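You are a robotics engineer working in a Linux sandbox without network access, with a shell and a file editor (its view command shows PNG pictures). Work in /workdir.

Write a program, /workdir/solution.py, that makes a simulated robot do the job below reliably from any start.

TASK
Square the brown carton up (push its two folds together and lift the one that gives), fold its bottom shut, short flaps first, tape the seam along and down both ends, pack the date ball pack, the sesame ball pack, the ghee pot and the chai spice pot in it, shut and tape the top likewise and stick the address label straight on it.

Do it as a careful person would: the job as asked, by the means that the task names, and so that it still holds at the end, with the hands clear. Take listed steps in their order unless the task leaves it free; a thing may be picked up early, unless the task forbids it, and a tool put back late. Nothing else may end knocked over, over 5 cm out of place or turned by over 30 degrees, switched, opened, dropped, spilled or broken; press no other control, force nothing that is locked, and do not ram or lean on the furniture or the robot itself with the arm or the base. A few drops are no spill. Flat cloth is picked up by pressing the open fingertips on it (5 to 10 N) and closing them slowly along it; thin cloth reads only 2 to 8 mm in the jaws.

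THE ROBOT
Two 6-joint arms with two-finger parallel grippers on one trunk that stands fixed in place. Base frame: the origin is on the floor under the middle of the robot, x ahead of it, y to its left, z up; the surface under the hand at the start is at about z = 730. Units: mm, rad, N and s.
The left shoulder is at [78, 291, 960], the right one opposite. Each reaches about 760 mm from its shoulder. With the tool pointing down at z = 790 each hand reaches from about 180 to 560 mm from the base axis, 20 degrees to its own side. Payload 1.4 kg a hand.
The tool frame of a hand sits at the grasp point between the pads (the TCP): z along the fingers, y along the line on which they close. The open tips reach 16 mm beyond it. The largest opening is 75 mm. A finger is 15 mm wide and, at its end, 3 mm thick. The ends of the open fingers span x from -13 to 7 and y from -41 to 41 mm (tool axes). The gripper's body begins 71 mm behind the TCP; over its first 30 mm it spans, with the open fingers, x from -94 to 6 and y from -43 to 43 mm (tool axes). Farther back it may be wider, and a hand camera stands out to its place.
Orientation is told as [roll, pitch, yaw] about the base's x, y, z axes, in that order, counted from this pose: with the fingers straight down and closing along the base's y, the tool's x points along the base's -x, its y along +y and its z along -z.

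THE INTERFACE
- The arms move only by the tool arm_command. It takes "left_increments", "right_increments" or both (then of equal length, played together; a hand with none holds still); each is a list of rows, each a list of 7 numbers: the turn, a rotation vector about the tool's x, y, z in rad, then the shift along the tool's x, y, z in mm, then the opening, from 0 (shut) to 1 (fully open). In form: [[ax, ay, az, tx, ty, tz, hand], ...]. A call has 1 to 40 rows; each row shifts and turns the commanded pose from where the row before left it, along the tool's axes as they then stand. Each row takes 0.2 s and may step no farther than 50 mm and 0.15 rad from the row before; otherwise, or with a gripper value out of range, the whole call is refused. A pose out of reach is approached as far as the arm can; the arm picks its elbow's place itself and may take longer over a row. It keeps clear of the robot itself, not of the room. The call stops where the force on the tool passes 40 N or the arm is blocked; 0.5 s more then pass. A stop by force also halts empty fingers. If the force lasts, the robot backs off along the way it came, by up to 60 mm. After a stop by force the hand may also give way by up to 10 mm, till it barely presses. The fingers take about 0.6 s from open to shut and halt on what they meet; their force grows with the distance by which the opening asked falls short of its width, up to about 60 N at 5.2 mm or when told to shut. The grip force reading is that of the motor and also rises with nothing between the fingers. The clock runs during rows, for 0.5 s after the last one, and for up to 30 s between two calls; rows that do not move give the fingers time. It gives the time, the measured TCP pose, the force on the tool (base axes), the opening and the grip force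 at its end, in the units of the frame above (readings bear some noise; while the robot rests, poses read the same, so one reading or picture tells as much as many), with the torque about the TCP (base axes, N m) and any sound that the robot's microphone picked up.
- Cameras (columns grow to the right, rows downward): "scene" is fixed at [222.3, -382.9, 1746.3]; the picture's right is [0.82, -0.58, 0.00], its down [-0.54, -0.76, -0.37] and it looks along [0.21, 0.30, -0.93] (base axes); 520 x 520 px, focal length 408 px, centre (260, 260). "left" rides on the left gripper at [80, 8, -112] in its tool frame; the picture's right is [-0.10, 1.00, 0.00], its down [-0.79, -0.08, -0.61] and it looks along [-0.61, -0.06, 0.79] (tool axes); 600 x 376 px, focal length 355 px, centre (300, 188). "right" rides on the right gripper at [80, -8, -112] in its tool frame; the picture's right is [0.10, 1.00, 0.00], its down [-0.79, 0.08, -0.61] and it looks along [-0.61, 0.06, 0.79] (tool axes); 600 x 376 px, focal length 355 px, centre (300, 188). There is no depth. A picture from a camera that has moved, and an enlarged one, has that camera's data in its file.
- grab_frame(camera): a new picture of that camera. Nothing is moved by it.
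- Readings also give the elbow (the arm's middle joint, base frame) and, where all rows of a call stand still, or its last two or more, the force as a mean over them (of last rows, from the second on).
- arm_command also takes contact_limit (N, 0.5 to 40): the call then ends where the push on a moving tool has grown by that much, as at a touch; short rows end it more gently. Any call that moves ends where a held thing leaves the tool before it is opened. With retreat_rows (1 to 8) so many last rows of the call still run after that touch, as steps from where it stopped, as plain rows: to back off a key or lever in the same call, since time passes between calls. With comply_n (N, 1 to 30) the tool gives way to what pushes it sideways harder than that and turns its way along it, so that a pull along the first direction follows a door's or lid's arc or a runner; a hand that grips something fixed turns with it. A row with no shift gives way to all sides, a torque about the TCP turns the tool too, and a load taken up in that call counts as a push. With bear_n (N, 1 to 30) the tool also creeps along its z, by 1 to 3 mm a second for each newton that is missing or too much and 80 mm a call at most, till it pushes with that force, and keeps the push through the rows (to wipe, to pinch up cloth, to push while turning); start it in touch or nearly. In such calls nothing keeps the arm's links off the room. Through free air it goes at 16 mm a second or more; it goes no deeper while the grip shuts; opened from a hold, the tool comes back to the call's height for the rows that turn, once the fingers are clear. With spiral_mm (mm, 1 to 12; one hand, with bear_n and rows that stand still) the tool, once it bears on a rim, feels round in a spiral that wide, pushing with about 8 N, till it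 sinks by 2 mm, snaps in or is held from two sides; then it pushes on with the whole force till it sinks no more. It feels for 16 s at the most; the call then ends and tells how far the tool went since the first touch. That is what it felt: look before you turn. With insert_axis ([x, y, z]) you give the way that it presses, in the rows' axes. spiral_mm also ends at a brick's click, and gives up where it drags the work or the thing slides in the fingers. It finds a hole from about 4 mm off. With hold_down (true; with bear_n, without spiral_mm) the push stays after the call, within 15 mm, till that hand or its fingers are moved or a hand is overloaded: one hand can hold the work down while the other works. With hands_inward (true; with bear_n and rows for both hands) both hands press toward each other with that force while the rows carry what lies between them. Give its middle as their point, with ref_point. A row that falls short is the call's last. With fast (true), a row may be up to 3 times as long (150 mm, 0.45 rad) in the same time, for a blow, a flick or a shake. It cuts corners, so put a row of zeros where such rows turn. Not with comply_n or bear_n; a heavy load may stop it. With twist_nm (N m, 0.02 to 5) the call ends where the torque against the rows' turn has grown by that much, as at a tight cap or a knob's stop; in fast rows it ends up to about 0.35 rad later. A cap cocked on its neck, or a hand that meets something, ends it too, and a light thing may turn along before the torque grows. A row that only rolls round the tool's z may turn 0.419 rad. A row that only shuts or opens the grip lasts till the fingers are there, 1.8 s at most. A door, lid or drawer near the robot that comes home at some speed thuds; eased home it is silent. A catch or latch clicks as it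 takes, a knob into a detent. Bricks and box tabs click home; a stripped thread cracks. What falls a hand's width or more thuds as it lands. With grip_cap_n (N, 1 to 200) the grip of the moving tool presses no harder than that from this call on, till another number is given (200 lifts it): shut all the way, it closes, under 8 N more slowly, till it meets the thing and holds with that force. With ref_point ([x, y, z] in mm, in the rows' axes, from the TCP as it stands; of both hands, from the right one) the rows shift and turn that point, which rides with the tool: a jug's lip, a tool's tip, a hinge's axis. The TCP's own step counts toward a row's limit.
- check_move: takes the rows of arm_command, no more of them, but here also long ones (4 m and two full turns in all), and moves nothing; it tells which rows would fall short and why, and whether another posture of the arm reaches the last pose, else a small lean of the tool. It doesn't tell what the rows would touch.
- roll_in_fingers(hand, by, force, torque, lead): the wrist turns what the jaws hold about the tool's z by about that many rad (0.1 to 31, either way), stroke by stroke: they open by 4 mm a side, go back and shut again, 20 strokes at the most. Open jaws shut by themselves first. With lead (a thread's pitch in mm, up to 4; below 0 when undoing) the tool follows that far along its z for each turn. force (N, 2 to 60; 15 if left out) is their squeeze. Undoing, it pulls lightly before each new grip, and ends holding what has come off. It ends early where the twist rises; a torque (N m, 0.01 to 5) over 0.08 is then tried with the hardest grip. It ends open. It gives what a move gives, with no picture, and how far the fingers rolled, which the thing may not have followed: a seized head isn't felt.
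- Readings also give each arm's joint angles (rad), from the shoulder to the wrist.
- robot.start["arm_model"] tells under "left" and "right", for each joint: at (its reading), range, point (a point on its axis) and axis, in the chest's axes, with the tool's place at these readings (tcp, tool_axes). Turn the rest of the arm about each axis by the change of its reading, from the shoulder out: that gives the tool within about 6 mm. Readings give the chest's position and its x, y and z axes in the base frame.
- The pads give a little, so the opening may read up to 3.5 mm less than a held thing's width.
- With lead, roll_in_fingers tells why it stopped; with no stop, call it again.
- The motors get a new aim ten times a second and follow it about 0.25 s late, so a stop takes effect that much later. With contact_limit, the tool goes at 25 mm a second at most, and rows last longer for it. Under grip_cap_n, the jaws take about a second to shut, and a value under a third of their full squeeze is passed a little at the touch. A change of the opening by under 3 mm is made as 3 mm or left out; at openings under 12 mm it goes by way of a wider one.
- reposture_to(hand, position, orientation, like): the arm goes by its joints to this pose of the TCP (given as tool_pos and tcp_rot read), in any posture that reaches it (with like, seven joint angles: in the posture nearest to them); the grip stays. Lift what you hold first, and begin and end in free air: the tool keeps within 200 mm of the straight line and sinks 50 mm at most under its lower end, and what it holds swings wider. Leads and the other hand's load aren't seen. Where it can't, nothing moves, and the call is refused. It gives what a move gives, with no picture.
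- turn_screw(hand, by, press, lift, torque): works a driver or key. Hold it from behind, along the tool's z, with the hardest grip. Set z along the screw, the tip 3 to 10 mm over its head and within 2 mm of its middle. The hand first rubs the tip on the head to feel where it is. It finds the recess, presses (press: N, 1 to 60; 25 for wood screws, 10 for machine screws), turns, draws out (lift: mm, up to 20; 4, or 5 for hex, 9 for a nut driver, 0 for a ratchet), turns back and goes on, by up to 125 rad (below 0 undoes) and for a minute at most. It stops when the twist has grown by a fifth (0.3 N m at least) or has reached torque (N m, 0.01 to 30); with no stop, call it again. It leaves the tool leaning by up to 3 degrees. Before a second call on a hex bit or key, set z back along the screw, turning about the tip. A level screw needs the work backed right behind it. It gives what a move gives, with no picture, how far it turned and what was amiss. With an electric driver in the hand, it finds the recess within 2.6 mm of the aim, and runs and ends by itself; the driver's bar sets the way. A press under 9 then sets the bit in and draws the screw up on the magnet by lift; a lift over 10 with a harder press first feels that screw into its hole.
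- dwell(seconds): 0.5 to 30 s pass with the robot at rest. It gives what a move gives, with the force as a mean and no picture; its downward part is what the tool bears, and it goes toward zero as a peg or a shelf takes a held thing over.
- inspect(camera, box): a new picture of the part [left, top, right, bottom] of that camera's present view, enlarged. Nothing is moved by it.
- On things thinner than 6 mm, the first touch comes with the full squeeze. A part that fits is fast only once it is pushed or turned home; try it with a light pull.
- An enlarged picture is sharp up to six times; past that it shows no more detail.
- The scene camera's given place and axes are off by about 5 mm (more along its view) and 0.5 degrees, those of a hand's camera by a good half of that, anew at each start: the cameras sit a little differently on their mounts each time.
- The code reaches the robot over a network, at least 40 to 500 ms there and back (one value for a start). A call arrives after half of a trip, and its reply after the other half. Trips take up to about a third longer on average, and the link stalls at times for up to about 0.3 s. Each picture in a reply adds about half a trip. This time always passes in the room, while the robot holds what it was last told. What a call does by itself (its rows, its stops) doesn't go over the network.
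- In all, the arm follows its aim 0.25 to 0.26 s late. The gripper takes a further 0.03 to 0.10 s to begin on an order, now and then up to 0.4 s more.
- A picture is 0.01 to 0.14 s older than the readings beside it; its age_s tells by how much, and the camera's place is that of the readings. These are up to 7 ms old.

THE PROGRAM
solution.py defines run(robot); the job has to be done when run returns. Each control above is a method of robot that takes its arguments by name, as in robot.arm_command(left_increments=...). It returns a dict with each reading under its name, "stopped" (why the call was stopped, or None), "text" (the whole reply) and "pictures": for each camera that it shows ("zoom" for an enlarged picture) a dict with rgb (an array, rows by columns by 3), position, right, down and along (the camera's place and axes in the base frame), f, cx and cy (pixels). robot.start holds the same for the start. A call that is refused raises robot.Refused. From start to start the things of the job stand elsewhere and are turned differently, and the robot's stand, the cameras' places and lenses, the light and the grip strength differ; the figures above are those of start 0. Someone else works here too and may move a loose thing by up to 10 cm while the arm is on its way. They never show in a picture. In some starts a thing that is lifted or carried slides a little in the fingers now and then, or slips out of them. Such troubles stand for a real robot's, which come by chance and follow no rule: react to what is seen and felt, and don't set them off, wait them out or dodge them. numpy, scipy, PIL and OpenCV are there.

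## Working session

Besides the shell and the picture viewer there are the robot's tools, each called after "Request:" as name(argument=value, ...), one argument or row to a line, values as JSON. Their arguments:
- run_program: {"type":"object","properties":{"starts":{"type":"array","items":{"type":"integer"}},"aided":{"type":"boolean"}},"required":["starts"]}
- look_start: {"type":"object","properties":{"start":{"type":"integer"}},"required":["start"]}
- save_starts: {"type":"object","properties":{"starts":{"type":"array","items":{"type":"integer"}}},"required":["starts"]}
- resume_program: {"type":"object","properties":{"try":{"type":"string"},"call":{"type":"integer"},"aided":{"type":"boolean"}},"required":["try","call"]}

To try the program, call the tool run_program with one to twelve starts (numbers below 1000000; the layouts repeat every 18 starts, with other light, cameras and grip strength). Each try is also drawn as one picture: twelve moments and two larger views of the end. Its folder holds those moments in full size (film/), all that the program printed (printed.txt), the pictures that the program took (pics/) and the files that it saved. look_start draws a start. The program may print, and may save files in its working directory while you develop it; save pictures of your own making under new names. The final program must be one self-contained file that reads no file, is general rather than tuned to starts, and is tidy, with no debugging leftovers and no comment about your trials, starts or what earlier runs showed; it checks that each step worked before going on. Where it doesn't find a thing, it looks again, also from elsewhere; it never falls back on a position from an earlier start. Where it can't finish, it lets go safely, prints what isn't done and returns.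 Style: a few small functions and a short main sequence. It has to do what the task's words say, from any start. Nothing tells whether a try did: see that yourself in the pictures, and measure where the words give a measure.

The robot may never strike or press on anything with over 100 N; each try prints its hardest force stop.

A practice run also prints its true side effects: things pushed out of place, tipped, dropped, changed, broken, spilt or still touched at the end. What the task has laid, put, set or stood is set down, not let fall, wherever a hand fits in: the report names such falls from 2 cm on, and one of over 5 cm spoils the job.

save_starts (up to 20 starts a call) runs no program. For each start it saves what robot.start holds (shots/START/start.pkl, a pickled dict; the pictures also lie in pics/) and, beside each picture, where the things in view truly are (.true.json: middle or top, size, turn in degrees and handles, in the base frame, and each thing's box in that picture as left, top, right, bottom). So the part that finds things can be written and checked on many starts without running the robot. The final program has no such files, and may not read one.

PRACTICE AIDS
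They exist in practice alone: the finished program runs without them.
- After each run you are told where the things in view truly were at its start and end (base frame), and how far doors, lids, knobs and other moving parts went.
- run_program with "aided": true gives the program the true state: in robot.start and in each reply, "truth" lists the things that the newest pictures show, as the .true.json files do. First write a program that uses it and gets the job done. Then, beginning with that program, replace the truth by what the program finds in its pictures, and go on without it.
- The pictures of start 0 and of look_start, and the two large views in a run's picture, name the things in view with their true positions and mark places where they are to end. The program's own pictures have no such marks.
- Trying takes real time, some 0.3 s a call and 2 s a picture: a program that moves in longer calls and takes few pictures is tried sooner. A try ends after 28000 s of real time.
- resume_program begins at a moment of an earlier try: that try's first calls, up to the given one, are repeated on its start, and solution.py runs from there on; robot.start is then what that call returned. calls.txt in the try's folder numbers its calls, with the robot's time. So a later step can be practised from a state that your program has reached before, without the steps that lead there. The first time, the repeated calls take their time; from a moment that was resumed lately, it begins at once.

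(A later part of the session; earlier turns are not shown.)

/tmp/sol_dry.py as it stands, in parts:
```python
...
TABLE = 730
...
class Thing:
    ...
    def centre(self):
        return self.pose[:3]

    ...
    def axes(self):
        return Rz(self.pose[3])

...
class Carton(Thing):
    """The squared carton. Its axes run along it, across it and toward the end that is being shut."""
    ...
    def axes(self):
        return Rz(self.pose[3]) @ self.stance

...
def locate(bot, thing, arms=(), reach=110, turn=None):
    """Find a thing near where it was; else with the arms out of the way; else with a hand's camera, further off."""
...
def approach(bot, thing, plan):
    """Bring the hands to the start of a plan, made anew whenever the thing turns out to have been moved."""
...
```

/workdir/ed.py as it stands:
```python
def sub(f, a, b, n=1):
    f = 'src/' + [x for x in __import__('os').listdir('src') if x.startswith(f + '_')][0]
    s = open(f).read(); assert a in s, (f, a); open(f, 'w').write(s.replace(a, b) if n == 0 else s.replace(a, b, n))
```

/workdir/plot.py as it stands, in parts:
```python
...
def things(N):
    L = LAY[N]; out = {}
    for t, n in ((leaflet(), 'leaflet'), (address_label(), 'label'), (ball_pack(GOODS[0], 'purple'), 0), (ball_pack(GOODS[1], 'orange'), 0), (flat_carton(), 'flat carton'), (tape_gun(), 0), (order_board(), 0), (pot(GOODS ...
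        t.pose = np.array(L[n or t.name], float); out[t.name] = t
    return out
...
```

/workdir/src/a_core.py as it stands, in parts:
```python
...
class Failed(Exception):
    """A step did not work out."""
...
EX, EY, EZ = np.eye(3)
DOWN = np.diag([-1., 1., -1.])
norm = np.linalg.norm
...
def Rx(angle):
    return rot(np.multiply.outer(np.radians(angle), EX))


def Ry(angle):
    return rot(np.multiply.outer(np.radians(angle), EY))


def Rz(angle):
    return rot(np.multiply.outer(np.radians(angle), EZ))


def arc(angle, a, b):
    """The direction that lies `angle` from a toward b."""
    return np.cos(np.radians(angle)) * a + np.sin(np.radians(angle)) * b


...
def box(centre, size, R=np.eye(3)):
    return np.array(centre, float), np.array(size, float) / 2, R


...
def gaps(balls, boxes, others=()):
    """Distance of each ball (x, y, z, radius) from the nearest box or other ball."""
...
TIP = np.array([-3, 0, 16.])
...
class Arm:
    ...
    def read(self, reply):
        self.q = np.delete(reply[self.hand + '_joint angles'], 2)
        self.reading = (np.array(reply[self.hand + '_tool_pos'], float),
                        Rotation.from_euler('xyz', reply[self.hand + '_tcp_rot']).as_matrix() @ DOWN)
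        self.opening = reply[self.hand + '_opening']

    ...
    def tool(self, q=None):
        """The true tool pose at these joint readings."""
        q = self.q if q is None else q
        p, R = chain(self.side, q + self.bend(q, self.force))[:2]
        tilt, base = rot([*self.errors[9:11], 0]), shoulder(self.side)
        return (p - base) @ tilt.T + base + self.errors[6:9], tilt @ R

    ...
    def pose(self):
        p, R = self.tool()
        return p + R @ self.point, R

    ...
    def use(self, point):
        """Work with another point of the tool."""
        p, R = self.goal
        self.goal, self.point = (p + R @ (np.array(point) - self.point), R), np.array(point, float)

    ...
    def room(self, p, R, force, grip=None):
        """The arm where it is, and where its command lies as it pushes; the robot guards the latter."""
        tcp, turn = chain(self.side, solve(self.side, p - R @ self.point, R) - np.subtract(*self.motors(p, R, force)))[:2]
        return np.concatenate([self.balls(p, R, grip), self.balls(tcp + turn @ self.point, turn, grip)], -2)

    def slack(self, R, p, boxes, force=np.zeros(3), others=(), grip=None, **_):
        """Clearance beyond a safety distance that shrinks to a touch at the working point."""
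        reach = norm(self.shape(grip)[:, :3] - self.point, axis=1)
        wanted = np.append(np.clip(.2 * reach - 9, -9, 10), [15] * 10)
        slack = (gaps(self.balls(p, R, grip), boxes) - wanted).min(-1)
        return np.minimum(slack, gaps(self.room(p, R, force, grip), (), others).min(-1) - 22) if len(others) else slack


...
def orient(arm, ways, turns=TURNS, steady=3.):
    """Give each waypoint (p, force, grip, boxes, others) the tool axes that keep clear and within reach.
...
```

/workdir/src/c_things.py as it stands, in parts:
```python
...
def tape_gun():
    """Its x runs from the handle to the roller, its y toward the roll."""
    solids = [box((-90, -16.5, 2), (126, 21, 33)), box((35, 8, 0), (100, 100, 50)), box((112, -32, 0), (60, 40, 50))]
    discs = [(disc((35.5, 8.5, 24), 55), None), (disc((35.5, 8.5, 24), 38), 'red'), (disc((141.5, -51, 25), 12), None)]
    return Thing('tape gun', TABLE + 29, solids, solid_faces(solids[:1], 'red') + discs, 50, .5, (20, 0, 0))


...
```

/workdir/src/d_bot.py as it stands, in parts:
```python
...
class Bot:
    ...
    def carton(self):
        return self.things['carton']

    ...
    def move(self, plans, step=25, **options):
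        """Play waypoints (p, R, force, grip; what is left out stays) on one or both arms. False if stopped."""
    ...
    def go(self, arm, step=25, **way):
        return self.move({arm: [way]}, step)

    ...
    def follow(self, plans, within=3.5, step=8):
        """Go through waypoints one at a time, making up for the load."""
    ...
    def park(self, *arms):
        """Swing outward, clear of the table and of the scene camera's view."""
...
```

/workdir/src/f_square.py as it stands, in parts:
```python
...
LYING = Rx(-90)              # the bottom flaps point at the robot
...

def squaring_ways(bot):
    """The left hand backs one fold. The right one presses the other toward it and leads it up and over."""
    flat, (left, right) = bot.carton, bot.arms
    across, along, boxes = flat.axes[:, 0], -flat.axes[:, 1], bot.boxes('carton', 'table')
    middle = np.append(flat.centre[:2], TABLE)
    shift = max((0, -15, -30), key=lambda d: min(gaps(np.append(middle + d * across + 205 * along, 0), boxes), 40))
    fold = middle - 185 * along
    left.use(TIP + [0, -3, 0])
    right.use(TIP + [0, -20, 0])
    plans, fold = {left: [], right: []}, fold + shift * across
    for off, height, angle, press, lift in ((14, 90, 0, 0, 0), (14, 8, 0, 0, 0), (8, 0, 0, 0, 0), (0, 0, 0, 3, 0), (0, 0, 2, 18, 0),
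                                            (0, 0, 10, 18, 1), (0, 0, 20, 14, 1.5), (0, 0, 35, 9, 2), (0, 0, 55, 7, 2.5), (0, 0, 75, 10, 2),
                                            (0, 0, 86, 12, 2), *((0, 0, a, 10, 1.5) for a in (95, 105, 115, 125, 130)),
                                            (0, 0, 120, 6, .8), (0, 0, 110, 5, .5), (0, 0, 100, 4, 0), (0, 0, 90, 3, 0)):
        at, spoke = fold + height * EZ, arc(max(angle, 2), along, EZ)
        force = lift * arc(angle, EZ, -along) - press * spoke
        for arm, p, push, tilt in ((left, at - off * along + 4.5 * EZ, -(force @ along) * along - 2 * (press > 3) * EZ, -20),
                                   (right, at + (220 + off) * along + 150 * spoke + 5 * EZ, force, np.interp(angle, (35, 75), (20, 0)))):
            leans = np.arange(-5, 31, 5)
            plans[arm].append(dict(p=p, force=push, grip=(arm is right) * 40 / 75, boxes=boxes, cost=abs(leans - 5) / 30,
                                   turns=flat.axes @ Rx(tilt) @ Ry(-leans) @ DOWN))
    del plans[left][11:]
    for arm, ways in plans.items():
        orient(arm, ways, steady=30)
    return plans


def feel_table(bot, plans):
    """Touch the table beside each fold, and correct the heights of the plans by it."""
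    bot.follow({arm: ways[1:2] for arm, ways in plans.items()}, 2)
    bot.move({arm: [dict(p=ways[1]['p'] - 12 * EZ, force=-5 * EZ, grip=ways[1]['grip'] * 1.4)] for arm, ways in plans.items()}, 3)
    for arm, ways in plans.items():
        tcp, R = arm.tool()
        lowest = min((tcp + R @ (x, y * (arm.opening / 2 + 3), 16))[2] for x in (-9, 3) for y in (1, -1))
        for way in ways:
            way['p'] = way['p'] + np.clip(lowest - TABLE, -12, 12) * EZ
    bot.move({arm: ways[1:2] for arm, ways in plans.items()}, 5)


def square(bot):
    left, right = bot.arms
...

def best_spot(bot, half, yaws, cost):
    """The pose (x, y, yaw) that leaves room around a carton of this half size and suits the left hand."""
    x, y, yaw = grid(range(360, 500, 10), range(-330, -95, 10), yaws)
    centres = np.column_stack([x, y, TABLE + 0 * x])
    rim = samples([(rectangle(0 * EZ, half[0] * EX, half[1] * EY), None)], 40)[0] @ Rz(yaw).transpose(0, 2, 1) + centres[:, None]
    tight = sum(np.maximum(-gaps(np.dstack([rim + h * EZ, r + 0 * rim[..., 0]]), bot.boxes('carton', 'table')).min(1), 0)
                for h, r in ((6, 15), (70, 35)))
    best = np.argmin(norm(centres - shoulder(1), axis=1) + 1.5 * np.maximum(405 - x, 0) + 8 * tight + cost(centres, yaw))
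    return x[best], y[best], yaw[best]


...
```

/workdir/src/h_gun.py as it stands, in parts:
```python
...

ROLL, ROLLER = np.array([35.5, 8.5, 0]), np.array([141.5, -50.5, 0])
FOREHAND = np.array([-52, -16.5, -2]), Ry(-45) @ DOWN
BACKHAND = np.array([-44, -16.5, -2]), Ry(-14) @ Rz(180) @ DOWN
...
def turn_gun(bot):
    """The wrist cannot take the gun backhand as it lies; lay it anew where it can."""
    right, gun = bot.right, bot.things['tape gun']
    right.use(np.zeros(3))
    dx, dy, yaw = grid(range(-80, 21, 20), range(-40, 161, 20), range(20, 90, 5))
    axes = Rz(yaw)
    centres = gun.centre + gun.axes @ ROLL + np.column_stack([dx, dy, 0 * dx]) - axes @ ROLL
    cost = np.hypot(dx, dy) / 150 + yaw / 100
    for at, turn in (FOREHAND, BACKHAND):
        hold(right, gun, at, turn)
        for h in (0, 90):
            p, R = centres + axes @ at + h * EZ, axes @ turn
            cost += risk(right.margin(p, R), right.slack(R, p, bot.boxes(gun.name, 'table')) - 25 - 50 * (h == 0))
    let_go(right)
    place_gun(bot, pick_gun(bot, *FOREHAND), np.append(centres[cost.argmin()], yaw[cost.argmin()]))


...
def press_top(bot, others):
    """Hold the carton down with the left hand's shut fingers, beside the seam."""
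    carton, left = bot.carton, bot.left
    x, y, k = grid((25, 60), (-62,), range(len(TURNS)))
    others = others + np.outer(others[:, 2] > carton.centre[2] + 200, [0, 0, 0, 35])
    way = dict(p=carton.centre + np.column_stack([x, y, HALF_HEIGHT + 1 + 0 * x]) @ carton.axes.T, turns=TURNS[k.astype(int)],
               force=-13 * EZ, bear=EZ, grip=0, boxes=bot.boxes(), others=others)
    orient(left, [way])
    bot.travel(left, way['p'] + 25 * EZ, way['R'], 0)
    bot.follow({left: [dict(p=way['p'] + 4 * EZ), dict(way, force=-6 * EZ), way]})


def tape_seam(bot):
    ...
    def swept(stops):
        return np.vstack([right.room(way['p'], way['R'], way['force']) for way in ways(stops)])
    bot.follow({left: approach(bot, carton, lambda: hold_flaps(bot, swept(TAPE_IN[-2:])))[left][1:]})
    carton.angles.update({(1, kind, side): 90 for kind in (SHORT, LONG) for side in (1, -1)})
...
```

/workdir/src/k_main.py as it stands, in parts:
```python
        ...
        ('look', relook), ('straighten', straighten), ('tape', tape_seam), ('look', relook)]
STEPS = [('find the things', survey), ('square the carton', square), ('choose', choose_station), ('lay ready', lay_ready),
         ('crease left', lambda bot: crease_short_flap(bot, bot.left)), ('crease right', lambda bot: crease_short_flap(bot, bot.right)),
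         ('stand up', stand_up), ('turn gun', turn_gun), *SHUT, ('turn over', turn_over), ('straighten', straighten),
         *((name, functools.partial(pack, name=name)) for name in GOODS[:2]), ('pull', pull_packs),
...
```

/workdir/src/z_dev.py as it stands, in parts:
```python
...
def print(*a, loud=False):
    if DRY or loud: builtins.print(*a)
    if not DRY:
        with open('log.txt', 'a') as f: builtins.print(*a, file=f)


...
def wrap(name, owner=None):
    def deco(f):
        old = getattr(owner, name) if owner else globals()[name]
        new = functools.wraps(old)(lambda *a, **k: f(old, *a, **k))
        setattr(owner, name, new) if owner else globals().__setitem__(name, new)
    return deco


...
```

View /workdir/v/a.png

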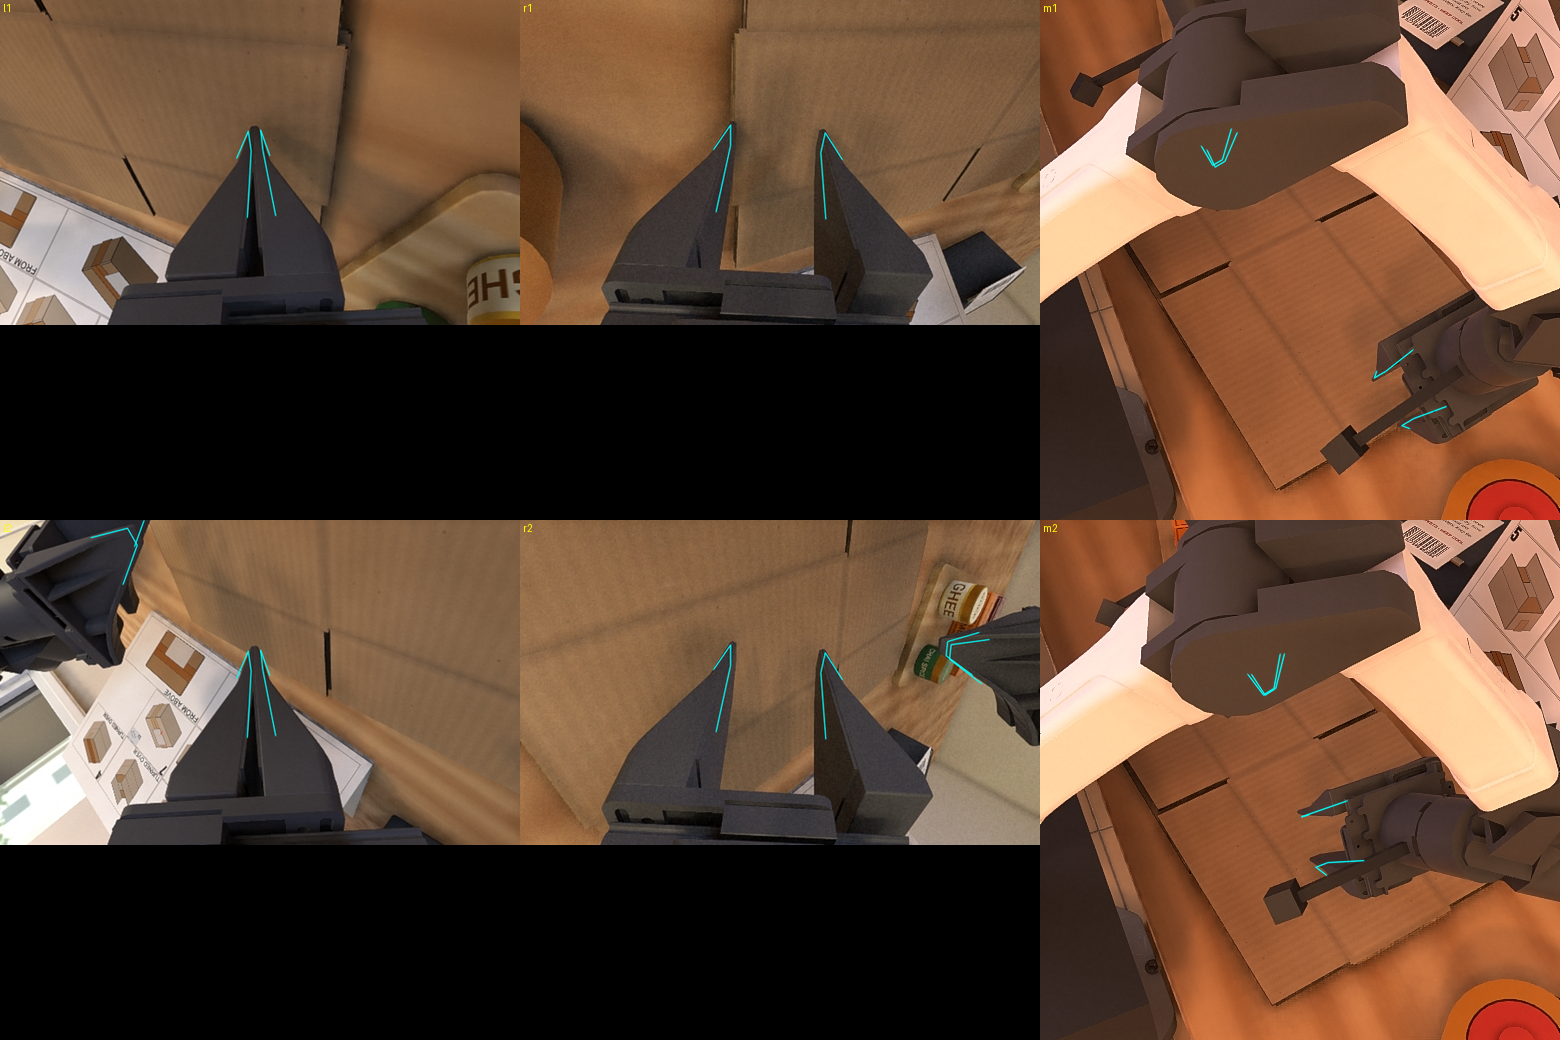

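```bash
cd /workdir && python3 - <<'E'
from ed import sub
s = open('src/f_square.py').read()
a, b = s.index('def squaring_ways'), s.index('def best_spot')
s = s[:a] + '''def squaring_ways(bot):
    """The left hand stands on the table and backs one fold. The right one presses the other toward it and leads it up and over."""
    flat, (left, right) = bot.carton, bot.arms
    across, along, boxes = flat.axes[:, 0], -flat.axes[:, 1], bot.boxes('carton', 'table')
    fold = np.append(flat.centre[:2], TABLE) - 192 * along
    left.use(TIP + [0, -3, 0])
    right.use(TIP + [0, -20, 0])
    plans, leans = {left: [], right: []}, np.arange(-5, 31, 5)
    for off, height, angle, press, lift in ((19, 90, 0, 0, 0), (19, 8, 0, 0, 0), (12, 0, 0, 0, 0), (4, 0, 0, 0, 0), (0, 0, 0, 1, 0),
                                            (0, 0, 0, 5, 0), (0, 0, 2, 18, 0), (0, 0, 10, 18, 1), (0, 0, 20, 14, 1.5), (0, 0, 35, 9, 2),
                                            (0, 0, 55, 7, 2.5), (0, 0, 75, 10, 2), (0, 0, 86, 12, 2),
                                            *((0, 0, a, 10, 1.5) for a in (95, 105, 115, 125, 130)),
                                            (0, 0, 120, 6, .8), (0, 0, 110, 5, .5), (0, 0, 100, 4, 0), (0, 0, 90, 3, 0)):
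        at, spoke = fold + height * EZ, arc(max(angle, 2), along, EZ)
        force = lift * arc(angle, EZ, -along) - press * spoke
        for arm, p, push, tilt in ((left, at + 2 * EZ, -(force @ along) * along - 3 * (height == 0) * EZ, -20),
                                   (right, at + (220 + off) * along + 150 * spoke + 4 * EZ, force, np.interp(angle, (35, 75), (20, 0)))):
            plans[arm].append(dict(p=p, force=push, bear=along * (press > 0), grip=(arm is right) * 40 / 75, boxes=boxes,
                                   cost=abs(leans - 5) / 30, turns=flat.axes @ Rx(tilt) @ Ry(-leans) @ DOWN))
    del plans[left][13:]
    for arm, ways in plans.items():
        orient(arm, ways, steady=30)
    return plans


def feel_table(bot, plans):
    """Touch the table beside each fold, and correct the heights of the plans by it."""
    bot.follow({arm: ways[1:2] for arm, ways in plans.items()}, 2)
    bot.move({arm: [dict(p=ways[1]['p'] - (10, 17)[arm is bot.right] * EZ, force=-4 * EZ, grip=ways[1]['grip'] * 1.4)]
              for arm, ways in plans.items()}, 3)
    for arm, ways in plans.items():
        tcp, R = arm.tool()
        lowest = min((tcp + R @ (x, y * (arm.opening / 2 + 3), 16))[2] for x in (-9, 3) for y in (1, -1))
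        for way in ways:
            way['p'] = way['p'] + np.clip(lowest - TABLE, -12, 12) * EZ
    bot.move({arm: ways[1 + (arm is bot.left):][:1] for arm, ways in plans.items()}, 5)


def lead_fold(bot, plans):
    """Go on while the fold stays in the right hand's fingers."""
    for ways in zip(*plans.values()):
        bot.move({arm: [way] for arm, way in zip(plans, ways)}, 5)
        if norm(bot.right.pose()[0] - bot.right.goal[0]) > 45:
            raise Failed('the fold slips from the fingers')


def square(bot):
    left, right = bot.arms
    plans = approach(bot, bot.carton, lambda: squaring_ways(bot))
    feel_table(bot, plans)
    bot.follow({right: plans[right][2:5]}, 1, 4)
    lead_fold(bot, {arm: ways[5:13] for arm, ways in plans.items()})
    fold, along = left.pose()[0], -bot.carton.axes[:, 1]
    bot.go(left, 6, p=left.goal[0] - 15 * along + 12 * EZ, force=0)
    bot.go(left, p=left.goal[0] - 45 * along + 110 * EZ)
    bot.park(left)
    lead_fold(bot, {right: plans[right][13:]})
    bot.go(right, 3, p=right.goal[0] + 25 * EZ + 15 * along, force=0)
    shift = (fold - bot.carton.centre) @ along + 112 + 30
    bot.things['carton'] = Carton([*(bot.carton.centre + shift * along)[:2], TABLE + 79, bot.carton.pose[3] + 90], LYING)
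    bot.park()
    locate(bot, bot.carton, reach=60, turn=15)


''' + s[b:]
s = s.replace("across, along, boxes = flat.axes[:, 0], -flat.axes[:, 1],", "along, boxes = -flat.axes[:, 1],")
open('src/f_square.py', 'w').write(s)
sub('a', '''    return 10 * np.maximum(.12 - margin, 0) / .12 + np.maximum(.3 - margin, 0) * 3 \\
''', '''    return 1000 * np.maximum(.02 - margin, 0) + 80 * np.maximum(.12 - margin, 0) + 3 * np.maximum(.3 - margin, 0) \\
''')
sub('h', '''    others = others + np.outer(others[:, 2] > carton.centre[2] + 200, [0, 0, 0, 35])
''', '')
sub('h', '''        return np.vstack([right.room(way['p'], way['R'], way['force']) for way in ways(stops)])
''', '''        return np.vstack([balls for way in ways(stops) for balls in (
            right.room(way['p'], way['R'], way['force']), [*(way['p'] + way['R'] @ BACKHAND[1].T @ (BUTT - ROLLER)), 45])])
''')
sub('h', "ROLL, ROLLER = np.array([35.5, 8.5, 0]), np.array([141.5, -50.5, 0])", "BUTT, ROLL, ROLLER = np.array([[-143, -16.5, 0], [35.5, 8.5, 0], [141.5, -50.5, 0]])")
sub('h', '''lay it anew where it can."""''', '''lay it anew where it can, well away from the carton."""''')
sub('h', "range(-40, 161, 20)", "range(-70, 131, 20)")
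sub('h', '''    cost = np.hypot(dx, dy) / 150 + yaw / 100
''', '''    gap = gaps(np.column_stack([centres + axes @ ROLL, 55 + 0 * dx]), bot.carton.boxes())
    cost = np.hypot(dx, dy) / 150 + yaw / 100 + np.maximum(85 - gap, 0) / 4
''')
sub('h', "right.slack(R, p, bot.boxes(gun.name, 'table'))", "right.slack(R, p, bot.boxes(gun.name, 'table', 'carton'))")
sub('c', "box((35, 8, 0), (100, 100, 50))", "box((35, 8, 0), (106, 106, 50))")
sub('k', "('find the things', survey), ", "('find the things', survey), ('turn gun', turn_gun), ")
sub('k', "('stand up', stand_up), ('turn gun', turn_gun), ", "('stand up', stand_up), ")
E
cat > /tmp/h1.py <<'E'
@wrap('place_gun')
def _(old, bot, gun, pose):
    print('gun', gun.pose, '->', pose, 'gap', gaps(np.append(pose[:3] + Rz(pose[3]) @ ROLL, 55), bot.carton.boxes())); old(bot, gun, pose)
E
cp /tmp/h1.py dry_hooks.py; (V=-1 OMP_NUM_THREADS=1 python3 dry.py 0-2 $(seq 0 8) > /tmp/a.txt &  V=-1 OMP_NUM_THREADS=1 python3 dry.py 0-2 $(seq 9 17) > /tmp/b.txt; wait); cat /tmp/a.txt /tmp/b.txt | grep -v "^END\|^station"; rm dry_hooks.py
```

```text
=== layout 0
gun [ 427.8 -612.8  759.     7.6] -> [ 351.4 -529.8  759.    20. ] gap 82.4024658203125
=== layout 1
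gun [ 326. -613.  759.   10.] -> [ 249.  -588.6  759.    20. ] gap 21.322525024414062
#2 square the carton @16 t113 cpu 1 m 0.19 s -7r[ 318 -507  743] g 21 <<<
=== layout 2
gun [ 390. -555.  759.    0.] -> [ 315.  -556.6  759.    20. ] gap 76.87588500976562
=== layout 3
gun [ 366. -558.  759.  -18.] -> [ 291.9 -571.   759.    20. ] gap 8.538070678710938
#2 square the carton @16 t114 cpu 1 m 0.19 s -16r[ 263 -466  735] g 28 <<<
=== layout 4
gun [ 466.2 -480.6  759.    12.3] -> [ 388.7 -554.9  759.    20. ] gap 52.91907501220703
=== layout 5
gun [ 479. -567.  759.    0.] -> [ 404.  -568.6  759.    20. ] gap 68.78353118896484
=== layout 6
gun [ 370. -524.  759.    5.] -> [ 294.2 -582.6  759.    20. ] gap 72.28042602539062
=== layout 7
gun [ 430.  -497.2  759.    -9.8] -> [ 356. -545.  759.   20.] gap 75.08395385742188
=== layout 8
gun [ 395. -492.  759.    0.] -> [ 321.9 -516.2  759.    25. ] gap 89.95489501953125
=== layout 9
gun [ 415. -580.  759.   -3.] -> [ 382.3 -466.1  759.    25. ] gap -36.0
#2 square the carton @16 t116 cpu 1 m 0.17 s -20r[ 477 -491  734] g 20 <<<
=== layout 10
#0 survey @0 t7 cpu 0 m 0.03l[ 246  387 1010] s 999 g -6l[238 485 974] <<<
gun [ 440. -505.  759.    0.] -> [ 365.  -506.6  759.    20. ] gap 76.87588500976562
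=== layout 11
gun [ 405.6 -493.8  759.     8.8] -> [ 329.  -550.1  759.    20. ] gap 76.2108154296875
=== layout 12
gun [ 515.  -534.7  759.    -5.9] -> [ 440.7 -560.   759.    20. ] gap 92.96701049804688
=== layout 13
gun [ 444.1 -511.6  759.    -2.2] -> [ 369.4 -554.6  759.    20. ] gap 43.10223388671875
=== layout 14
gun [ 526.9 -464.4  759.    -4.6] -> [ 454.4 -531.5  759.    25. ] gap 85.65127563476562
=== layout 15
gun [ 508.4 -442.5  759.    -8.4] -> [ 436.2 -532.   759.    25. ] gap 79.2618408203125
=== layout 16
gun [ 432.5 -669.1  759.    -0.9] -> [ 357.7 -551.2  759.    20. ] gap -36.0
#2 square the carton @16 t115 cpu 1 m 0.19 s -17r[ 327 -543  741] g 22 <<<
=== layout 17
gun [ 443.1 -629.7  759.    16. ] -> [ 364.4 -581.8  759.    20. ] gap 35.94464111328125
```

```bash
cd /workdir; ls; wc -l src/*.py
```

```text
D.npy
cal1.py
cal2.py
cal3.py
cal4.py
cal5.py
data.py
dry.py
dry2.py
ed.py
exp.py
f.sh
kin.py
lay.py
lib.py
lib0.py
lib1.py
m.sh
mk.sh
mont.py
obs8.pkl
old
pics
plot.py
r.sh
rect.py
runs
shots
solution.py
src
start0
t.py
t2.py
t3.py
t4.py
t5.py
t6.py
tools1.py
v
  354 src/a_core.py
  164 src/b_see.py
  128 src/c_things.py
  147 src/d_bot.py
  214 src/e_look.py
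  189 src/f_square.py
  122 src/g_fold.py
  158 src/h_gun.py
   84 src/i_pack.py
   67 src/j_label.py
   16 src/k_main.py
  218 src/z_dev.py
 1861 total
```

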